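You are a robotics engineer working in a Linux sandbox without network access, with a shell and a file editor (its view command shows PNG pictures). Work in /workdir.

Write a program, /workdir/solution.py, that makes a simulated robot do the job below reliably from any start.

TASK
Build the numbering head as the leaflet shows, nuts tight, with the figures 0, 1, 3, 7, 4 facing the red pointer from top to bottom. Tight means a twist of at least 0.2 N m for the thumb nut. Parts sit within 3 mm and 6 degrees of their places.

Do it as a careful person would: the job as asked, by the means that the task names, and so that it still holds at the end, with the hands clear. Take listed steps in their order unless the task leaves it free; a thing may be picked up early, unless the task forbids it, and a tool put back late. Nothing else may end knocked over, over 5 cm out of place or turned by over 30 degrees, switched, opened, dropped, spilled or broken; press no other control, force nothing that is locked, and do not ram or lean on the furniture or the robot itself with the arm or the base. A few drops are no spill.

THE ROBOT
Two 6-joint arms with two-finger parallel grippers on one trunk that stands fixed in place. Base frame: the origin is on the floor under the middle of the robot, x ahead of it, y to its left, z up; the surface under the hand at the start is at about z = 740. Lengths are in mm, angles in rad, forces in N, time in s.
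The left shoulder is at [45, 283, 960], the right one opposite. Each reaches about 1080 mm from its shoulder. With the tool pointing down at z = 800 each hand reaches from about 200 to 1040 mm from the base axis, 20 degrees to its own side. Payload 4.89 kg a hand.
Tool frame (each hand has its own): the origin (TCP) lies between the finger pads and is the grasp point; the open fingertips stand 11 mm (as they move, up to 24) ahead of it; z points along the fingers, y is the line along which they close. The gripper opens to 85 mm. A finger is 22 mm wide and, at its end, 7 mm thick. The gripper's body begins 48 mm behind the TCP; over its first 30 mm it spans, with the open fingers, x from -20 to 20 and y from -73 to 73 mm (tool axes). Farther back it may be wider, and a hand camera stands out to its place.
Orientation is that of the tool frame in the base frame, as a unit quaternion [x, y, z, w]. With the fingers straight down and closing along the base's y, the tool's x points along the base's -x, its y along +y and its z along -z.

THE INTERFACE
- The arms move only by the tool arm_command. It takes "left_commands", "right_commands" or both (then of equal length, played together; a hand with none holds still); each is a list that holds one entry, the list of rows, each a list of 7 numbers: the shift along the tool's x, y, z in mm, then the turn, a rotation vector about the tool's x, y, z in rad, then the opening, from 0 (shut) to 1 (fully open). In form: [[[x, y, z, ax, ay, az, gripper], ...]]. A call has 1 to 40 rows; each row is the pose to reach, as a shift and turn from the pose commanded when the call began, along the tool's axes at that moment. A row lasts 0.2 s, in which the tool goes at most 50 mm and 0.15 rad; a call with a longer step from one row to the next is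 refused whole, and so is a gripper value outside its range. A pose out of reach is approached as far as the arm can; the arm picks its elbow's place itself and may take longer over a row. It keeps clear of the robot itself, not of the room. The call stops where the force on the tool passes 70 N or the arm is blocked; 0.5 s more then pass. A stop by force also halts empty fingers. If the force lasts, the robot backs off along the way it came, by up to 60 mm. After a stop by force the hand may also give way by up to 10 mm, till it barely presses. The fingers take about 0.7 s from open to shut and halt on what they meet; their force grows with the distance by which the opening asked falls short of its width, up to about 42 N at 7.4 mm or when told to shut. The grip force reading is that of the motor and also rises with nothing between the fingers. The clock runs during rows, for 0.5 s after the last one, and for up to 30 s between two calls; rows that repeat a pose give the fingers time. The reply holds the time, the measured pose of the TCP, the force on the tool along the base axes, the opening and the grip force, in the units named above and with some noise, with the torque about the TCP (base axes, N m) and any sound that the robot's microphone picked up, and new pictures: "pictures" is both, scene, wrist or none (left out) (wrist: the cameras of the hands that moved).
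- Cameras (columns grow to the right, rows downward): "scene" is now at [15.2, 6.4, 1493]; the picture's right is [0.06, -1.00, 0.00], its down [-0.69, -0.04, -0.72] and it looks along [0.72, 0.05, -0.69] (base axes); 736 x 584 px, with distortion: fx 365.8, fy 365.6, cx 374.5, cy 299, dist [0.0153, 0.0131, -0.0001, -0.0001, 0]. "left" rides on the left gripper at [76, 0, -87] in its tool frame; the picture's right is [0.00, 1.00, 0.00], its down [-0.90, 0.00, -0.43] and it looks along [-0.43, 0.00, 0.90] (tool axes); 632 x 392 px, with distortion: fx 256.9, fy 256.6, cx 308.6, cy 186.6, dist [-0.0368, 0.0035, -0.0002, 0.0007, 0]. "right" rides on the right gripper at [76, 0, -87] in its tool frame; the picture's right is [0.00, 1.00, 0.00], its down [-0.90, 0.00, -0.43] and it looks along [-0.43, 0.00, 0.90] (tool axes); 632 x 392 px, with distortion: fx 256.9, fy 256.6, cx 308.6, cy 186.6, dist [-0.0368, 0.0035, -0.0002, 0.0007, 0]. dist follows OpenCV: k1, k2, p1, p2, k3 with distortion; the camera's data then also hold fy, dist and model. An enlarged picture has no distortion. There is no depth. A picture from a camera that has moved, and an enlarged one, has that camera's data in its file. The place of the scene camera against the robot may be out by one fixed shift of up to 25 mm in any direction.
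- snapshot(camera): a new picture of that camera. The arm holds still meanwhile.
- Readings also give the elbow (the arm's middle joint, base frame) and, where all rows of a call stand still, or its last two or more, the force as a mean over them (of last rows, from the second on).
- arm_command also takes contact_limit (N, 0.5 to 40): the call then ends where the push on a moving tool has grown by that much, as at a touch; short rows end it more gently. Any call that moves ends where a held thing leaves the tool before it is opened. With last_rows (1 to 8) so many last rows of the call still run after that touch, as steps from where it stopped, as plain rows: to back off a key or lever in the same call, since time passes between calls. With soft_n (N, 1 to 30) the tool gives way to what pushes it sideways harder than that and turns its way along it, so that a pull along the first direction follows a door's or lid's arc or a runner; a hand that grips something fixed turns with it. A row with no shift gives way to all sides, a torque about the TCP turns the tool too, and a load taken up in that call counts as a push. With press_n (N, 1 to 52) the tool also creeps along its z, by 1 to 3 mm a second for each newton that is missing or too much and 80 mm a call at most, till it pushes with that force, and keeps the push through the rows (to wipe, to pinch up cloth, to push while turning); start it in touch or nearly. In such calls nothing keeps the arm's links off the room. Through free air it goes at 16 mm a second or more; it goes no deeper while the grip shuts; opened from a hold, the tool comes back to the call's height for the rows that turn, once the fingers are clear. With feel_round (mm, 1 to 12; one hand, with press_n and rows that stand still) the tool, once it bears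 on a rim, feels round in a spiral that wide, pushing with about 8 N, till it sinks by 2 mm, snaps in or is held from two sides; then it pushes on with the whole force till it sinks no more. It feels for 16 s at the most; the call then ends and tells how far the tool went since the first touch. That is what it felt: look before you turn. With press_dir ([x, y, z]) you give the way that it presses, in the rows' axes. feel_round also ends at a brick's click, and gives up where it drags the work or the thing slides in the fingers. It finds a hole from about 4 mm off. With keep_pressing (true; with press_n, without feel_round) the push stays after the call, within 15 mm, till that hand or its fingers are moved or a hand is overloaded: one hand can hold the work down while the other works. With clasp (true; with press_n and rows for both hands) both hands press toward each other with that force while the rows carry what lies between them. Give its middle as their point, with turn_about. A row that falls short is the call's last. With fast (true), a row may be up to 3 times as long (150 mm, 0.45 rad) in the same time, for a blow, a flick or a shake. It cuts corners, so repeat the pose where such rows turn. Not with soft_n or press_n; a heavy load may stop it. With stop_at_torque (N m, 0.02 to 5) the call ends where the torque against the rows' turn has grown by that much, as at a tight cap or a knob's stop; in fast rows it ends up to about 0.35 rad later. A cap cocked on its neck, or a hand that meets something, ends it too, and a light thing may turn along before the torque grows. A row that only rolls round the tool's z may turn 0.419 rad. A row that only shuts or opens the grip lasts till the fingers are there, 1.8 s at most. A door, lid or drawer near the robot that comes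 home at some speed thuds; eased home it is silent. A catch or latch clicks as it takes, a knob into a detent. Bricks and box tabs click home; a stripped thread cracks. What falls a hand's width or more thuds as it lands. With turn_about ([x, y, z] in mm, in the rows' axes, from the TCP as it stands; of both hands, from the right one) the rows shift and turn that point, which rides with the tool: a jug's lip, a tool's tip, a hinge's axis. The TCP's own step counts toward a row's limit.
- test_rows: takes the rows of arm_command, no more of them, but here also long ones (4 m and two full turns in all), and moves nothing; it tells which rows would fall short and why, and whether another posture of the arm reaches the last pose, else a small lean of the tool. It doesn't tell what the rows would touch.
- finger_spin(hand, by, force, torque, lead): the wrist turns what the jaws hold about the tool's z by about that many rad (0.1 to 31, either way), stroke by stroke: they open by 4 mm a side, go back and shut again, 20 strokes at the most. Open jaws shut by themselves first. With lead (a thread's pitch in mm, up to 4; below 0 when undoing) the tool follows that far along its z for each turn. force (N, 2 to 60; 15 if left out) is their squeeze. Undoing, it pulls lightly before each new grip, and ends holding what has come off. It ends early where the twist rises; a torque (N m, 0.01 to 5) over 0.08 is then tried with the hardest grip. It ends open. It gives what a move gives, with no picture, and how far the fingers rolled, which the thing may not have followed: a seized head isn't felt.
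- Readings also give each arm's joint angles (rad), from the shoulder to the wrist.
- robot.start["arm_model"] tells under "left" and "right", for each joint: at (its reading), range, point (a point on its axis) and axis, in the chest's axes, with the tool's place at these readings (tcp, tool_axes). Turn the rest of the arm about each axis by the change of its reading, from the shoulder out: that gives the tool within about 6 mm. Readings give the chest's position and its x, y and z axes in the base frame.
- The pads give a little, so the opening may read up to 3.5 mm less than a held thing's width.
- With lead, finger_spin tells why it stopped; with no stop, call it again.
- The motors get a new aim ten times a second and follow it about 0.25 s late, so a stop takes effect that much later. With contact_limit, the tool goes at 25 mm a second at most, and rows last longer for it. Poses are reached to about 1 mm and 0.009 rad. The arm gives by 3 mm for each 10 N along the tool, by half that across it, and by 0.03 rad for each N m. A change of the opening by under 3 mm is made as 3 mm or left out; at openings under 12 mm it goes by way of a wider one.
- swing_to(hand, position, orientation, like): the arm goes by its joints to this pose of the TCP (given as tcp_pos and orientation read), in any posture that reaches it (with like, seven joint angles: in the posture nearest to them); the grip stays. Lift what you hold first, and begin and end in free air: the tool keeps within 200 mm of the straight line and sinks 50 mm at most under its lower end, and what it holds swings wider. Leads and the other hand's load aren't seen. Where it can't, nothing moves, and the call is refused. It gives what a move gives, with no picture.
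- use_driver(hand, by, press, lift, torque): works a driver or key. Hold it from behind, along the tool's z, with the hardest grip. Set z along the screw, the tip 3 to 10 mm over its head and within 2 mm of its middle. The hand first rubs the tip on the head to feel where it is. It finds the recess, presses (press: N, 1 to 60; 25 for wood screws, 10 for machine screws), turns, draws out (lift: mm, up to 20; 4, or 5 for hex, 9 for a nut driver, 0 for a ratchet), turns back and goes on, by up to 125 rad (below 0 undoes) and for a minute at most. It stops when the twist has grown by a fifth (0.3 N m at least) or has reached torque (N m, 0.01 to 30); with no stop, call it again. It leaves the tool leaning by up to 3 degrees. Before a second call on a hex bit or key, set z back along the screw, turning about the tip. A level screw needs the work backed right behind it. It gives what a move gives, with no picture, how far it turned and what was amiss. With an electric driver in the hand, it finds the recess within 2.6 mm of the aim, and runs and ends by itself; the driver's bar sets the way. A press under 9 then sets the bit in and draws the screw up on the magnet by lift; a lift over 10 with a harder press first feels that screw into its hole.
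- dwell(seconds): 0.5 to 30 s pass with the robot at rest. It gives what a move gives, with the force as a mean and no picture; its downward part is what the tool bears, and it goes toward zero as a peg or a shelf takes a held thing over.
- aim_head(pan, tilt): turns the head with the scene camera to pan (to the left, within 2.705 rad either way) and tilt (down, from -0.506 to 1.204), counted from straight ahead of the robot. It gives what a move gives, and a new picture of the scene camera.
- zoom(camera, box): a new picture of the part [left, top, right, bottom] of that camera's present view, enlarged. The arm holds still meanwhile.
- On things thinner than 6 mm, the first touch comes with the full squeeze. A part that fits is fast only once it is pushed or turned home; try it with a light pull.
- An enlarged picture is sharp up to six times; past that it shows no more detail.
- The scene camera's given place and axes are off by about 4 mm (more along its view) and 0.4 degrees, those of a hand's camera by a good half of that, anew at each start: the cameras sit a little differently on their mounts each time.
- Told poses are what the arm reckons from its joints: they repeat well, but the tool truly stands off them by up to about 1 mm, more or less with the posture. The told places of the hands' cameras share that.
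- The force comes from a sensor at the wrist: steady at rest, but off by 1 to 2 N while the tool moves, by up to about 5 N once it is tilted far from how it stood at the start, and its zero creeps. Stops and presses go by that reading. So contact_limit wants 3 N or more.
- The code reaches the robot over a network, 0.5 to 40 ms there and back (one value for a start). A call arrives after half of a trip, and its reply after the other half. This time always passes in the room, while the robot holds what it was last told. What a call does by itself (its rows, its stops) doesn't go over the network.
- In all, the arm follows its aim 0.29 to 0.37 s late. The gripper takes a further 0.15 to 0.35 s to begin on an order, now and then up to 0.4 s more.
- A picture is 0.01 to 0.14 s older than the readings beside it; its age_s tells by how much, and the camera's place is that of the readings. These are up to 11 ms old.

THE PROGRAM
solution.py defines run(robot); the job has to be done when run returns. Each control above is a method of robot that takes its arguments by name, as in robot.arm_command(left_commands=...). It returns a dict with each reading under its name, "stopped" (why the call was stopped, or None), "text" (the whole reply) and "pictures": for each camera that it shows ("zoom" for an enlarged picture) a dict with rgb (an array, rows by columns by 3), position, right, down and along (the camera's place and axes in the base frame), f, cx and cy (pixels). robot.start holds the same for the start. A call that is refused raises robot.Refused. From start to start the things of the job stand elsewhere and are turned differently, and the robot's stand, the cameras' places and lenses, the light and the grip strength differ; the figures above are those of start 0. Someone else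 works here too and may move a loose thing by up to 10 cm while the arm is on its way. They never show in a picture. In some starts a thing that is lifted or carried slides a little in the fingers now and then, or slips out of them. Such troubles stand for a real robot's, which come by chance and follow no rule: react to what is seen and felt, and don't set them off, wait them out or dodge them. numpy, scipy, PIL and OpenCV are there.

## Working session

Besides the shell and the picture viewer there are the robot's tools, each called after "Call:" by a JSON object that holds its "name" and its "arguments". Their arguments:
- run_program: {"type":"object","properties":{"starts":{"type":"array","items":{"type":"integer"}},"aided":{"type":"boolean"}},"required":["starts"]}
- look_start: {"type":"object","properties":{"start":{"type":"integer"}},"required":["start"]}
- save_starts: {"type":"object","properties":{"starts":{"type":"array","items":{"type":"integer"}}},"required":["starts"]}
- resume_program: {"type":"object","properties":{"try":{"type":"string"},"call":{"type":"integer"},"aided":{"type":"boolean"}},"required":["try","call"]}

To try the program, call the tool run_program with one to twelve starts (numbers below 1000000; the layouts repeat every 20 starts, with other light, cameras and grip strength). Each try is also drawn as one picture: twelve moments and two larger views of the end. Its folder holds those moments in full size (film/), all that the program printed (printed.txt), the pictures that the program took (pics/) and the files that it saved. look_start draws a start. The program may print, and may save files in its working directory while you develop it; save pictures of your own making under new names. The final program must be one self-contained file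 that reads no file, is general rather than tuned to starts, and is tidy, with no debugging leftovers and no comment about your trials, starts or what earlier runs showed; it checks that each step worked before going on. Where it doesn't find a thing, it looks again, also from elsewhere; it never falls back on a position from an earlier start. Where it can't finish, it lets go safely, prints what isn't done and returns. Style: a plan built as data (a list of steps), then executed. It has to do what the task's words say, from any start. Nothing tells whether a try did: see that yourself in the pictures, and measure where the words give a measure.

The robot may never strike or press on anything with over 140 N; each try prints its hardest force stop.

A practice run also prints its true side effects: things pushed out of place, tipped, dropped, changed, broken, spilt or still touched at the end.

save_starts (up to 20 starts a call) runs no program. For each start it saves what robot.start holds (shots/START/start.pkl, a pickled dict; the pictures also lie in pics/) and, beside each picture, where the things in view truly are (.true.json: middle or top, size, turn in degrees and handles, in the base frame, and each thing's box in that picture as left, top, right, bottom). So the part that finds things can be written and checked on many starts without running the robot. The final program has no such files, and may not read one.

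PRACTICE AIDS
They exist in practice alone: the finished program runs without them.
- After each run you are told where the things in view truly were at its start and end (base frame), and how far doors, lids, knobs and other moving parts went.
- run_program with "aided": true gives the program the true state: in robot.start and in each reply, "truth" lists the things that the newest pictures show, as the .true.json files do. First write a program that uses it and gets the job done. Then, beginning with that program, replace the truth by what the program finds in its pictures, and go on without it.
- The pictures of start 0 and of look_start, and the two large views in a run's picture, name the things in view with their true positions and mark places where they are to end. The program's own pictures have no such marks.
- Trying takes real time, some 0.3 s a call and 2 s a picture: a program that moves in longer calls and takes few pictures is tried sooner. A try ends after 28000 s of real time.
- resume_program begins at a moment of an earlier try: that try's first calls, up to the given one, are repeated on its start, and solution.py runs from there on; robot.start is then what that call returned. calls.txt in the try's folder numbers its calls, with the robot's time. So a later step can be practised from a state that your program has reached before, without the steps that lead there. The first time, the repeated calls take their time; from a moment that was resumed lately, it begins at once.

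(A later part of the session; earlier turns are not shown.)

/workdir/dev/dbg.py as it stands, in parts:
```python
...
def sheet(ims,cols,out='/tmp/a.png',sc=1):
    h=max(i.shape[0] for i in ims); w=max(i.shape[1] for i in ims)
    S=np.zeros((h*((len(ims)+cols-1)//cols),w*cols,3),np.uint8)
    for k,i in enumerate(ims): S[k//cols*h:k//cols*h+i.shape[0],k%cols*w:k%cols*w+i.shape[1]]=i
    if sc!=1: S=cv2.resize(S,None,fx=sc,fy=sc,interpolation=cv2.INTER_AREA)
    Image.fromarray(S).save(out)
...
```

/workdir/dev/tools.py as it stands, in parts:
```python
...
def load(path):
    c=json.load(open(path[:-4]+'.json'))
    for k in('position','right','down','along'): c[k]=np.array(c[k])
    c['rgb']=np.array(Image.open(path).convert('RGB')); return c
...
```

```bash
cd /workdir && cat dev/tools.py dev/dbg.py dev/lib0.py sheet.py build.sh; ls dev runs
```

```text
import numpy as np, cv2, pickle, json
from PIL import Image, ImageDraw
from scipy.spatial.transform import Rotation as Ro
np.set_printoptions(precision=2,suppress=True,linewidth=200)
def load(path):
    c=json.load(open(path[:-4]+'.json'))
    for k in('position','right','down','along'): c[k]=np.array(c[k])
    c['rgb']=np.array(Image.open(path).convert('RGB')); return c
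def proj(c,P):
    d=np.asarray(P,float)-c['position']; z=d@c['along']; x=d@c['right']/z; y=d@c['down']/z
    if c.get('dist') is not None:
        k1,k2,p1,p2,k3=c['dist']; r2=x*x+y*y; g=1+r2*(k1+r2*(k2+r2*k3))
        x,y=x*g+2*p1*x*y+p2*(r2+2*x*x), y*g+p1*(r2+2*y*y)+2*p2*x*y
    return np.stack([c['cx']+c['f']*x,c['cy']+c.get('fy',c['f'])*y],-1)
def rect(c,ctr,half,res,yaw=0.):
    g=np.arange(-half,half+res/2,res); X,Y=np.meshgrid(g,-g)
    P=np.stack([ctr[0]+X*np.cos(yaw)-Y*np.sin(yaw),ctr[1]+X*np.sin(yaw)+Y*np.cos(yaw),0*X+ctr[2]],-1)
    uv=proj(c,P).astype(np.float32)
    return cv2.remap(c['rgb'],uv[...,0],uv[...,1],cv2.INTER_CUBIC)
def grid(im,half,res,step):
    im=im.copy(); n=im.shape[0]
    for k in range(-int(half//step),int(half//step)+1):
        i=int(round((k*step+half)/res))
        if i<n:
            col=np.array((255,0,0) if k==0 else (0,255,255))
            im[i,::4]=col; im[::4,i]=col
    return im
import sys; sys.path.insert(0,'/workdir/dev')
from tools import *
import sol
from sol import *
def overlay(view,things,scale=1,text=''):
    im=view.rgb.copy(); im[view.clear==0]=(im[view.clear==0]*0.7+np.array([0,0,70])).astype(np.uint8)
    im=cv2.resize(im,None,fx=scale,fy=scale,interpolation=cv2.INTER_CUBIC)
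    for t in things:
        _,px,_=seen_edges(view,t)
        for p in px: cv2.circle(im,tuple(np.round(((p+.5)*scale-.5)*16).astype(int).clip(-1e6,1e6).astype(int)),12,(255,0,255),-1,cv2.LINE_AA,4)
    cv2.putText(im,text,(3,14),0,0.5,(255,255,0),1)
    return im
def sheet(ims,cols,out='/tmp/a.png',sc=1):
    h=max(i.shape[0] for i in ims); w=max(i.shape[1] for i in ims)
    S=np.zeros((h*((len(ims)+cols-1)//cols),w*cols,3),np.uint8)
    for k,i in enumerate(ims): S[k//cols*h:k//cols*h+i.shape[0],k%cols*w:k%cols*w+i.shape[1]]=i
    if sc!=1: S=cv2.resize(S,None,fx=sc,fy=sc,interpolation=cv2.INTER_AREA)
    Image.fromarray(S).save(out)
def desc(t): return '%s c=%s yaw=%.2f axis=%s'%(t.shape.name,t.centre.round(2),np.degrees(t.yaw),np.degrees(t.axes[:2,2]).round(2))
import numpy as np, cv2, pickle, json
from scipy.spatial.transform import Rotation as Ro
np.set_printoptions(precision=2,suppress=True,linewidth=200)
DOWN=np.diag([-1.,1.,-1.])
def rz(a): return Ro.from_rotvec([0,0,a]).as_matrix()
def ry(a): return Ro.from_rotvec([0,a,0]).as_matrix()
def att(yaw,tilt=0.):
    # tilt>0: fingers lean away from the camera side
    return rz(yaw)@ry(-tilt)@DOWN
class Rb:
    def __init__(s,robot):
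        s.r=robot; s.last=robot.start; s.grip={'left':1.,'right':1.}; s.log=[]
    def pose(s,h):
        return np.array(s.last[h+'_tcp_pos']), Ro.from_quat(s.last[h+'_orientation']).as_matrix()
    def note(s,r,tag=''):
        if 'left_tcp_pos' in r: s.last=r
        return r
    def move(s,h,*way,grip=None,step=40.,hold=0,**kw):
        p0,R0=s.pose(h)
        if grip is not None: s.grip[h]=grip
        rows=[];p,R=p0,R0
        for q,S in way:
            q=p if q is None else np.array(q,float); S=R if S is None else S
            w=Ro.from_matrix(R.T@S).as_rotvec()
            n=max(1,int(np.ceil(max(np.linalg.norm(q-p)/step,np.linalg.norm(w)/0.13))))
            for i in range(1,n+1):
                rows.append([*(R0.T@(p+(q-p)*i/n-p0)),*Ro.from_matrix(R0.T@R@Ro.from_rotvec(w*i/n).as_matrix()).as_rotvec(),s.grip[h]])
            p,R=q,S
        if not rows: rows=[[0,0,0,0,0,0,s.grip[h]]]
        rows+=[rows[-1]]*hold
        rows=[[float(v) for v in r] for r in rows]
        r=s.note(s.r.arm_command(**{h+'_commands':[rows]},**kw))
        if r['stopped']: print('  stopped:',r['stopped'])
        return r
    def show(s,h,tag=''):
        r=s.last;p,R=s.pose(h)
        print(tag,'t',r['t'],p,'z-ax',R[:,2].round(3),'F',r[h+'_ft_force'],'T',r[h+'_wrist_torque'],'open',r[h+'_opening'],'gf',r[h+'_gripper_force'],'q',r[h+'_joint angles'])
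    def zoom(s,h,pt,rad,tag=''):
        c=s.cam(h)
        d=np.array(pt)-c['position']; z=d@c['along']
        u=c['cx']+c['f']*d@c['right']/z; v=c['cy']+c['f']*d@c['down']/z; k=c['f']*rad/z
        W,H=(736,584) if h=='scene' else (632,392)
        box=[max(0,u-k*W/H),max(0,v-k),min(W,u+k*W/H),min(H,v+k)]
        r=s.r.zoom(camera=h,box=[int(round(b)) for b in box])
        s.log.append(dict(tag=tag,hand=h,pic=r['pictures']['zoom'],read={k:v for k,v in s.last.items() if k not in('pictures',)},zr={k:v for k,v in r.items() if k!='pictures'}))
        return r
    def cam(s,h):
        c=dict(s.r.start['pictures'][h])
        if h=='scene': return c
        p0=np.array(s.r.start[h+'_tcp_pos']);R0=Ro.from_quat(s.r.start[h+'_orientation']).as_matrix()
        p,R=s.pose(h);M=R@R0.T
        c['position']=p+M@(c['position']-p0)
        for k in('right','down','along'): c[k]=M@c[k]
        return c
    def save(s): pickle.dump(s.log,open('log.pkl','wb'))
def things(truth,name): return [t for t in truth if t['name']==name]
def extra(r): return [l for l in r['text'].split('\n') if not l.startswith(('left_','right_','chest','head','t:')) and 'joints allow' not in l]
def near(r,f,d=20): return [(t['name'],t['centre'],t['yaw'],t['tilt']) for t in r.get('truth',[]) if np.linalg.norm(np.array(t['centre'][:2])-f)<d]
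import sys,glob
from PIL import Image, ImageDraw
# usage: sheet.py out cols scale files...
out,cols,sc=sys.argv[1],int(sys.argv[2]),float(sys.argv[3]); fs=sys.argv[4:]
ims=[Image.open(f).convert('RGB') for f in fs]
w=int(max(i.width for i in ims)*sc); h=int(max(i.height for i in ims)*sc)
S=Image.new('RGB',(w*cols,h*((len(ims)+cols-1)//cols)))
for k,(i,f) in enumerate(zip(ims,fs)):
    j=i.resize((int(i.width*sc),int(i.height*sc)),Image.LANCZOS); ImageDraw.Draw(j).text((3,3),f.split('/')[-1],fill=(255,255,0)); S.paste(j,(k%cols*w,k//cols*h))
S.save(out)
#!/bin/bash
cd /workdir; cat dev/p[0-9]*.py > dev/sol.py
dev:
dbg.py
e1.py
e2.py
e3.py
e4.py
e5.py
e6.py
lib0.py
p1_head.py
p2_geom.py
p3_shapes.py
p4_vision.py
sol.py
tools.py

runs:
002_start0
003_start0
004_start0
006_start0
007_start0
008_start1
008_start2
008_start3
008_start4
008_start5
008_start6
009_start14
009_start15
009_start18
009_start3
009_start5
009_start6
009_start7
```

View /workdir/start0/pics/000_scene.png

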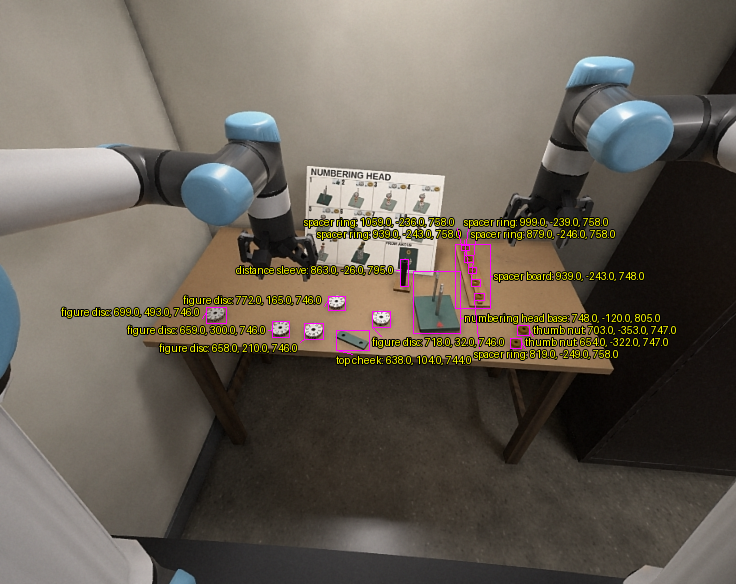

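```bash
cd /workdir && python -c "
import json
t=json.load(open('shots/0/pics/000_scene.true.json')) if __import__('os').path.exists('shots/0/pics/000_scene.true.json') else None
print(t)
"; ls shots/0 shots/0/pics runs/009_start3 runs/009_start3/pics; cat dev/e6.py
```

```text
{'time_s': 0.0, 'things': [{'name': 'numbering head base', 'centre': [748.0, -120.0, 805.0], 'size': [110.0, 130.0, 129.0], 'yaw': -82.0, 'tilt': 0, 'foot_top_z': [740.0, 869.0], 'box': [413, 271, 460, 333]}, {'name': 'spacer ring', 'centre': [819.0, -249.0, 758.0], 'size': [26.0, 26.0, 5.0], 'yaw': -87.0, 'tilt': 0, 'foot_top_z': [756.0, 761.0], 'box': [474, 293, 484, 300]}, {'name': 'figure disc', 'centre': [658.0, 210.0, 746.0], 'size': [49.0, 47.0, 13.0], 'yaw': 67.0, 'tilt': 0, 'foot_top_z': [740.0, 753.0], 'box': [304, 323, 323, 339]}, {'name': 'spacer ring', 'centre': [879.0, -246.0, 758.0], 'size': [26.0, 26.0, 5.0], 'yaw': -87.0, 'tilt': 0, 'foot_top_z': [756.0, 761.0], 'box': [471, 279, 480, 286]}, {'name': 'figure disc', 'centre': [772.0, 165.0, 746.0], 'size': [49.0, 47.0, 13.0], 'yaw': 72.0, 'tilt': 0, 'foot_top_z': [740.0, 753.0], 'box': [328, 296, 345, 310]}, {'name': 'spacer ring', 'centre': [939.0, -243.0, 758.0], 'size': [26.0, 26.0, 5.0], 'yaw': -87.0, 'tilt': 0, 'foot_top_z': [756.0, 761.0], 'box': [468, 267, 476, 273]}, {'name': 'figure disc', 'centre': [659.0, 300.0, 746.0], 'size': [49.0, 47.0, 13.0], 'yaw': -170.0, 'tilt': 0, 'foot_top_z': [740.0, 753.0], 'box': [272, 321, 289, 337]}, {'name': 'spacer ring', 'centre': [999.0, -239.0, 758.0], 'size': [26.0, 26.0, 5.0], 'yaw': -87.0, 'tilt': 0, 'foot_top_z': [756.0, 761.0], 'box': [464, 255, 473, 262]}, {'name': 'figure disc', 'centre': [718.0, 32.0, 746.0], 'size': [49.0, 47.0, 13.0], 'yaw': -57.0, 'tilt': 0, 'foot_top_z':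 [740.0, 753.0], 'box': [372, 311, 390, 327]}, {'name': 'spacer ring', 'centre': [1059.0, -236.0, 758.0], 'size': [26.0, 26.0, 5.0], 'yaw': -87.0, 'tilt': 0, 'foot_top_z': [756.0, 761.0], 'box': [461, 245, 469, 250]}, {'name': 'figure disc', 'centre': [699.0, 493.0, 746.0], 'size': [49.0, 47.0, 13.0], 'yaw': -139.0, 'tilt': 0, 'foot_top_z': [740.0, 753.0], 'box': [206, 307, 226, 323]}, {'name': 'distance sleeve', 'centre': [863.0, -26.0, 795.0], 'size': [18.0, 18.0, 90.0], 'yaw': -98.0, 'tilt': 0, 'foot_top_z': [750.0, 840.0], 'box': [400, 259, 408, 286]}, {'name': 'top cheek', 'centre': [638.0, 104.0, 744.0], 'size': [26.0, 86.0, 8.0], 'yaw': 155.0, 'tilt': 0, 'foot_top_z': [740.0, 748.0], 'box': [336, 330, 369, 350]}, {'name': 'thumb nut', 'centre': [654.0, -322.0, 747.0], 'size': [26.0, 26.0, 14.0], 'yaw': -171.0, 'tilt': 0, 'foot_top_z': [740.0, 754.0], 'box': [510, 338, 521, 348]}, {'name': 'thumb nut', 'centre': [703.0, -353.0, 747.0], 'size': [26.0, 26.0, 14.0], 'yaw': -111.0, 'tilt': 0, 'foot_top_z': [740.0, 754.0], 'box': [517, 325, 529, 335]}, {'name': 'spacer board', 'centre': [939.0, -243.0, 748.0], 'size': [60.0, 300.0, 16.0], 'yaw': -87.0, 'tilt': 0, 'foot_top_z': [740.0, 756.0], 'box': [455, 244, 490, 308]}]}
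runs/009_start3:
calls.txt
film
film.png
pics
printed.txt
solution.py
survey.pkl

runs/009_start3/pics:
000_left.json
000_left.png
000_right.json
000_right.png
000_scene.json
000_scene.png
003_scene.json
003_scene.png
004_zoom.json
004_zoom.png
005_zoom.json
005_zoom.png
006_zoom.json
006_zoom.png

shots/0:
pics
start.pkl

shots/0/pics:
000_left.json
000_left.png
000_left.true.json
000_right.json
000_right.png
000_right.true.json
000_scene.json
000_scene.png
000_scene.true.json
def run(robot):
    b=Rb(robot)
    b.move('left',([580,400,1160],att(0))); b.move('right',([580,-400,1160],att(0)),hold=1)
    r=robot.aim_head(pan=0,tilt=0.7); c=r['pictures']['scene']; out=[c]; truth=[r['truth']]
    for y0,y1 in((-750,-200),(-280,280),(200,780)):
        P=np.array([[x,y,z] for x,z in((560,740),(1180,740),(1000,900)) for y in(y0,y1)],float)-c['position']
        u=c['cx']+c['f']*(P@c['right'])/(P@c['along']); v=c['cy']+c['f']*(P@c['down'])/(P@c['along'])
        r=robot.zoom(camera='scene',box=[int(max(0,u.min())),int(v.min()),int(min(736,u.max())),int(v.max())]); out.append(r['pictures']['zoom']); truth.append(r['truth'])
    pickle.dump((out,truth),open('survey.pkl','wb'))
```

```bash
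cd /workdir && python sheet.py /tmp/a.png 3 0.8 runs/009_start3/pics/00[456]_zoom.png runs/009_start14/pics/00[456]_zoom.png runs/009_start18/pics/00[456]_zoom.png; python sheet.py /tmp/b.png 2 1 runs/003_start0/pics/035_zoom.png runs/003_start0/pics/037_zoom.png; ls runs/003_start0/pics/*.png | wc -l; cat runs/003_start0/pics/035_zoom.json
```

```text
27
{"position": [582.1, 210.8, 886.6], "right": [-0.0001, 1.0, 0.0008], "down": [0.901, -0.0003, 0.4338], "along": [0.4338, 0.0008, -0.901], "f": 936.3, "cx": 322.1, "cy": 141.5, "age_s": 0.027}
```

View /tmp/a.png

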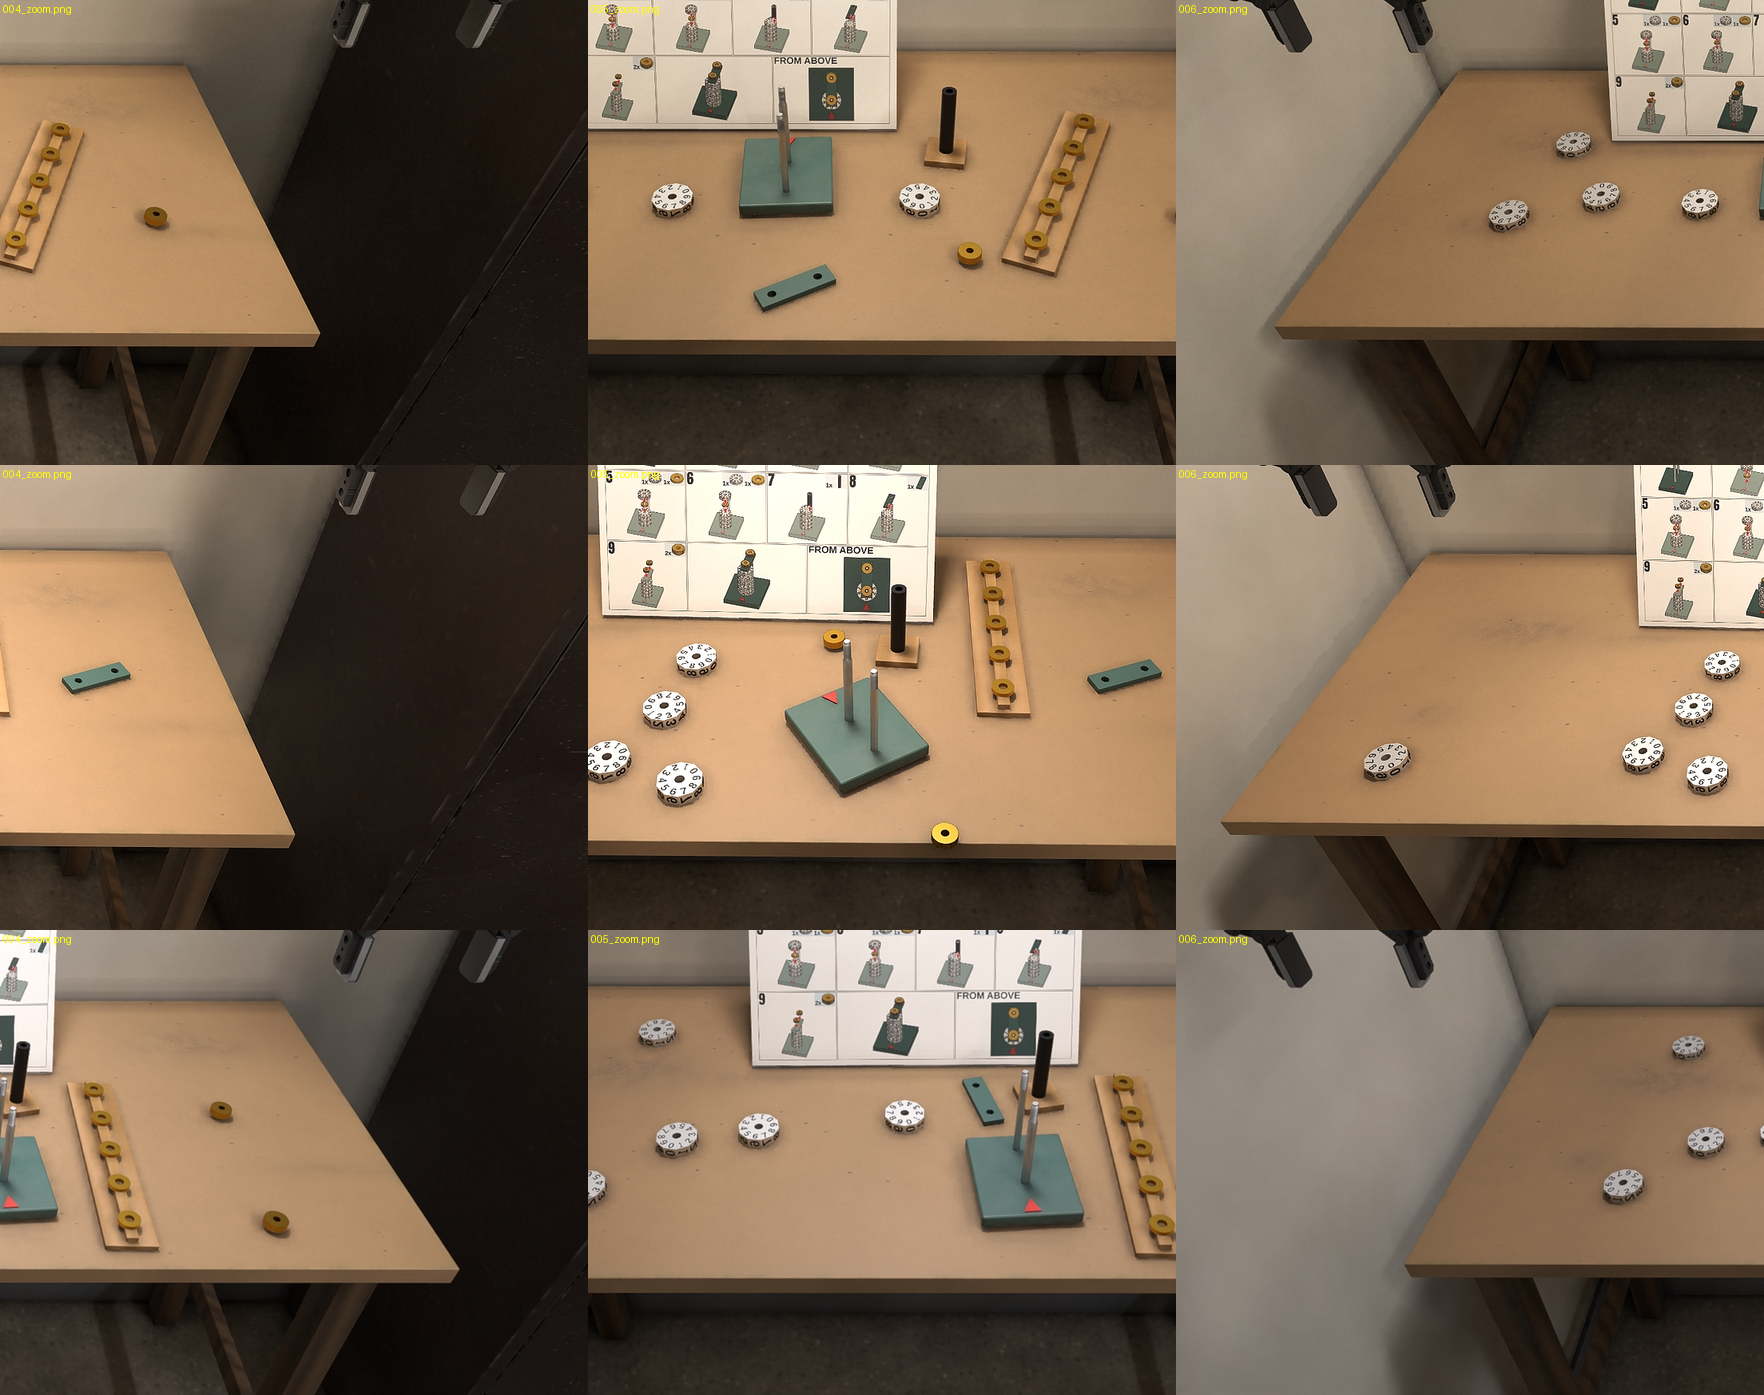

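View /tmp/b.png

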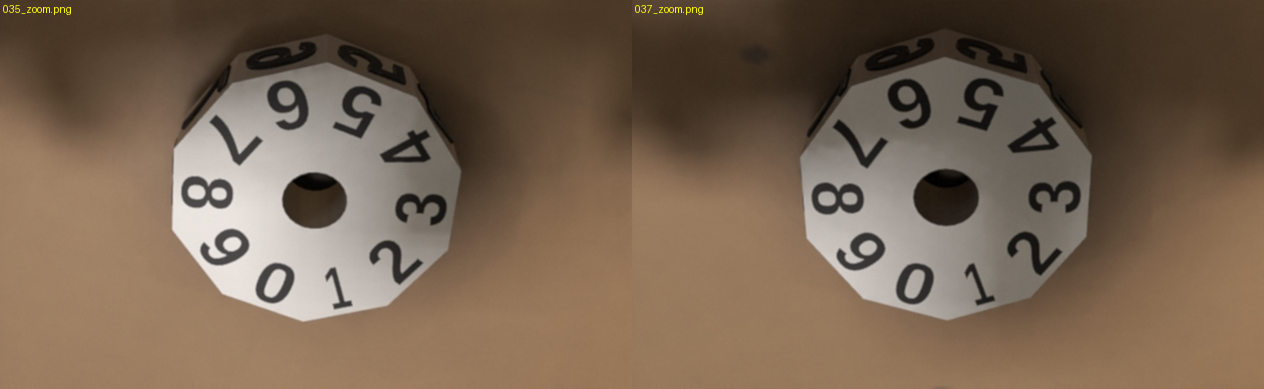

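```bash
cd /workdir && ls runs/003_start0/pics/*zoom.png runs/006_start0/pics/*zoom.png runs/007_start0/pics/*zoom.png | tr '\n' ' '; python sheet.py /tmp/a.png 5 0.6 runs/003_start0/pics/*zoom.png;  python sheet.py /tmp/b.png 5 0.6 runs/006_start0/pics/*zoom.png runs/007_start0/pics/*zoom.png
```

```text
runs/003_start0/pics/003_zoom.png runs/003_start0/pics/004_zoom.png runs/003_start0/pics/007_zoom.png runs/003_start0/pics/008_zoom.png runs/003_start0/pics/010_zoom.png runs/003_start0/pics/011_zoom.png runs/003_start0/pics/012_zoom.png runs/003_start0/pics/015_zoom.png runs/003_start0/pics/016_zoom.png runs/003_start0/pics/018_zoom.png runs/003_start0/pics/019_zoom.png runs/003_start0/pics/023_zoom.png runs/003_start0/pics/026_zoom.png runs/003_start0/pics/028_zoom.png runs/003_start0/pics/031_zoom.png runs/003_start0/pics/035_zoom.png runs/003_start0/pics/037_zoom.png runs/006_start0/pics/005_zoom.png runs/006_start0/pics/020_zoom.png runs/006_start0/pics/042_zoom.png runs/006_start0/pics/062_zoom.png runs/006_start0/pics/085_zoom.png runs/006_start0/pics/092_zoom.png runs/007_start0/pics/044_zoom.png runs/007_start0/pics/051_zoom.png runs/007_start0/pics/055_zoom.png runs/007_start0/pics/059_zoom.png runs/007_start0/pics/063_zoom.png runs/007_start0/pics/067_zoom.png 
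```

View /tmp/a.png

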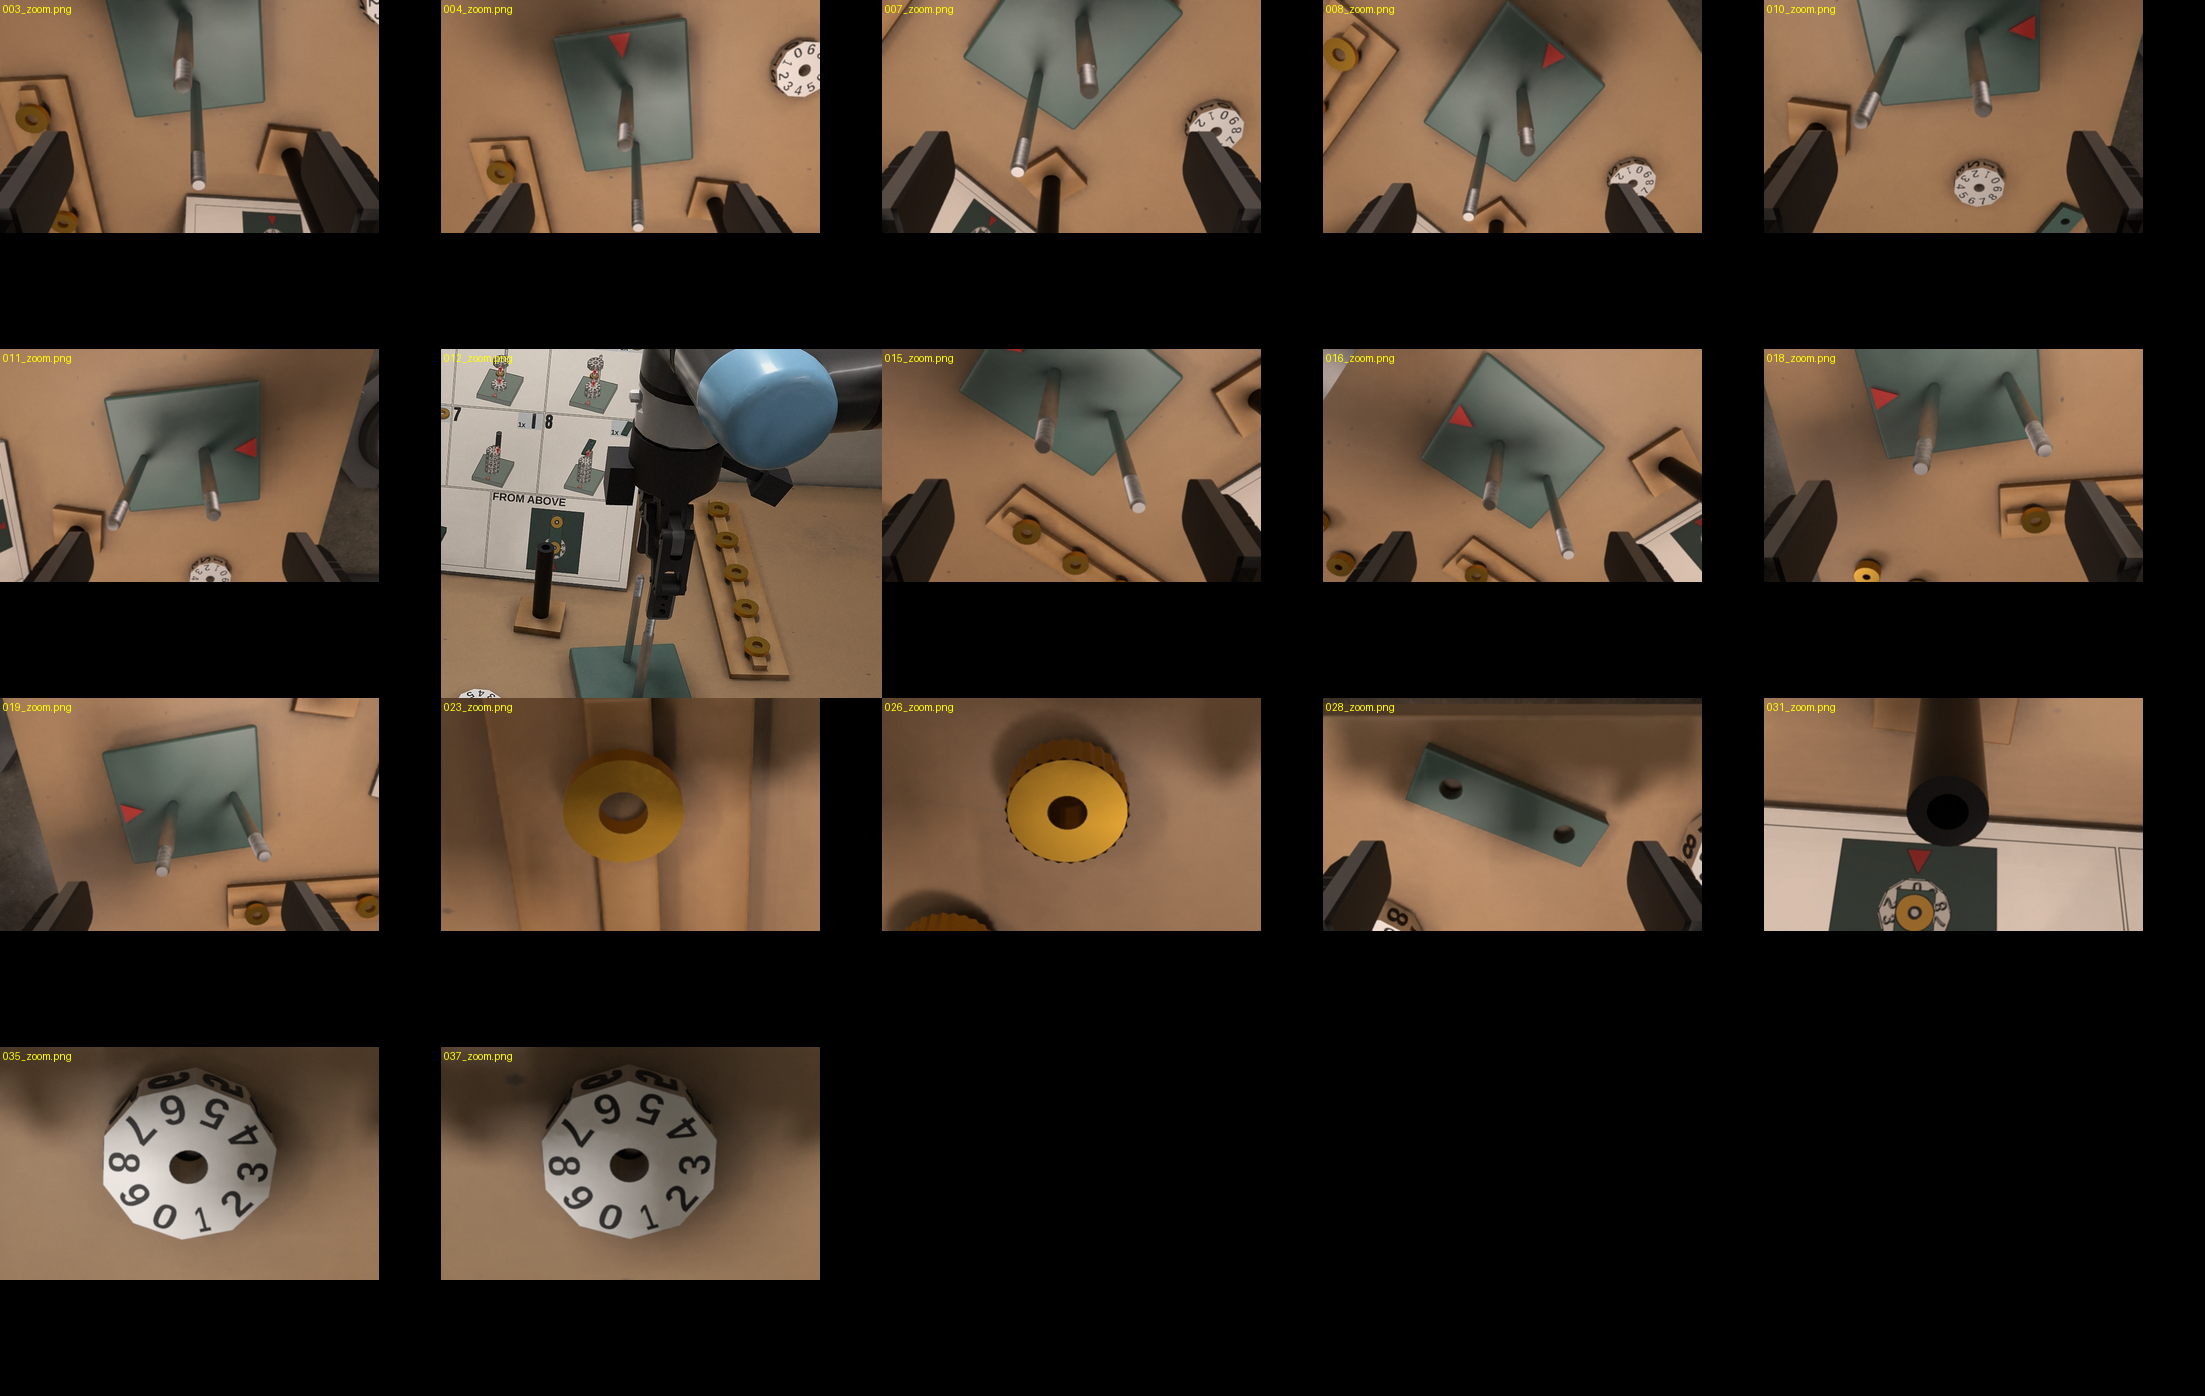

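View /tmp/b.png

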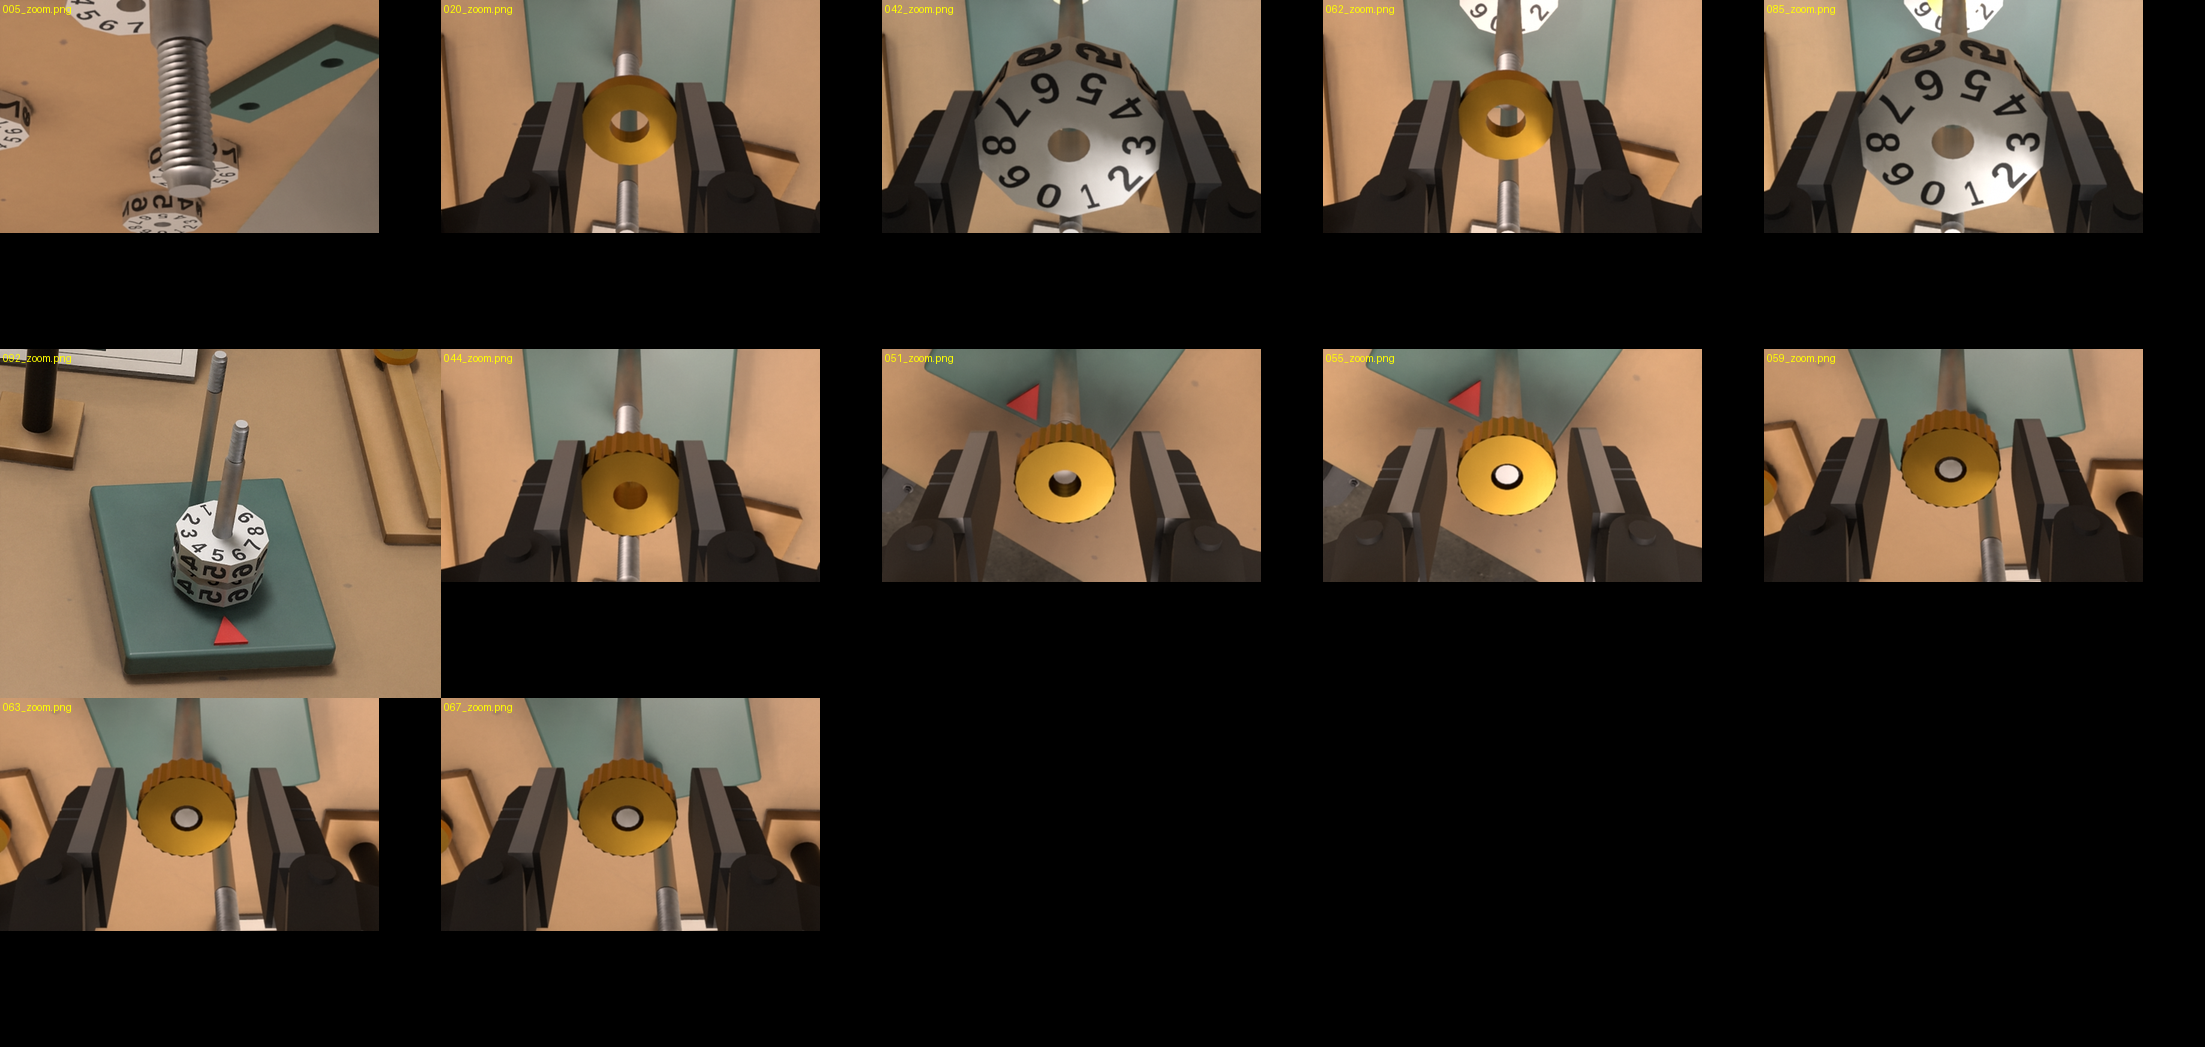

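```bash
cd /workdir && python - <<'E'
import sys; sys.path.insert(0,'dev')
from dbg import *
a=np.array(Image.open('runs/006_start0/pics/092_zoom.png').convert('RGB'))[230:450,260:480]
b=np.array(Image.open('runs/009_start14/pics/005_zoom.png').convert('RGB'))[420:500,410:490]
c=np.array(Image.open('runs/009_start18/pics/004_zoom.png').convert('RGB'))[330:410,305:385]
sheet([cv2.resize(i,(600,600),interpolation=cv2.INTER_CUBIC) for i in(a,b,c)],3)
E
```

```text
(no output)
```

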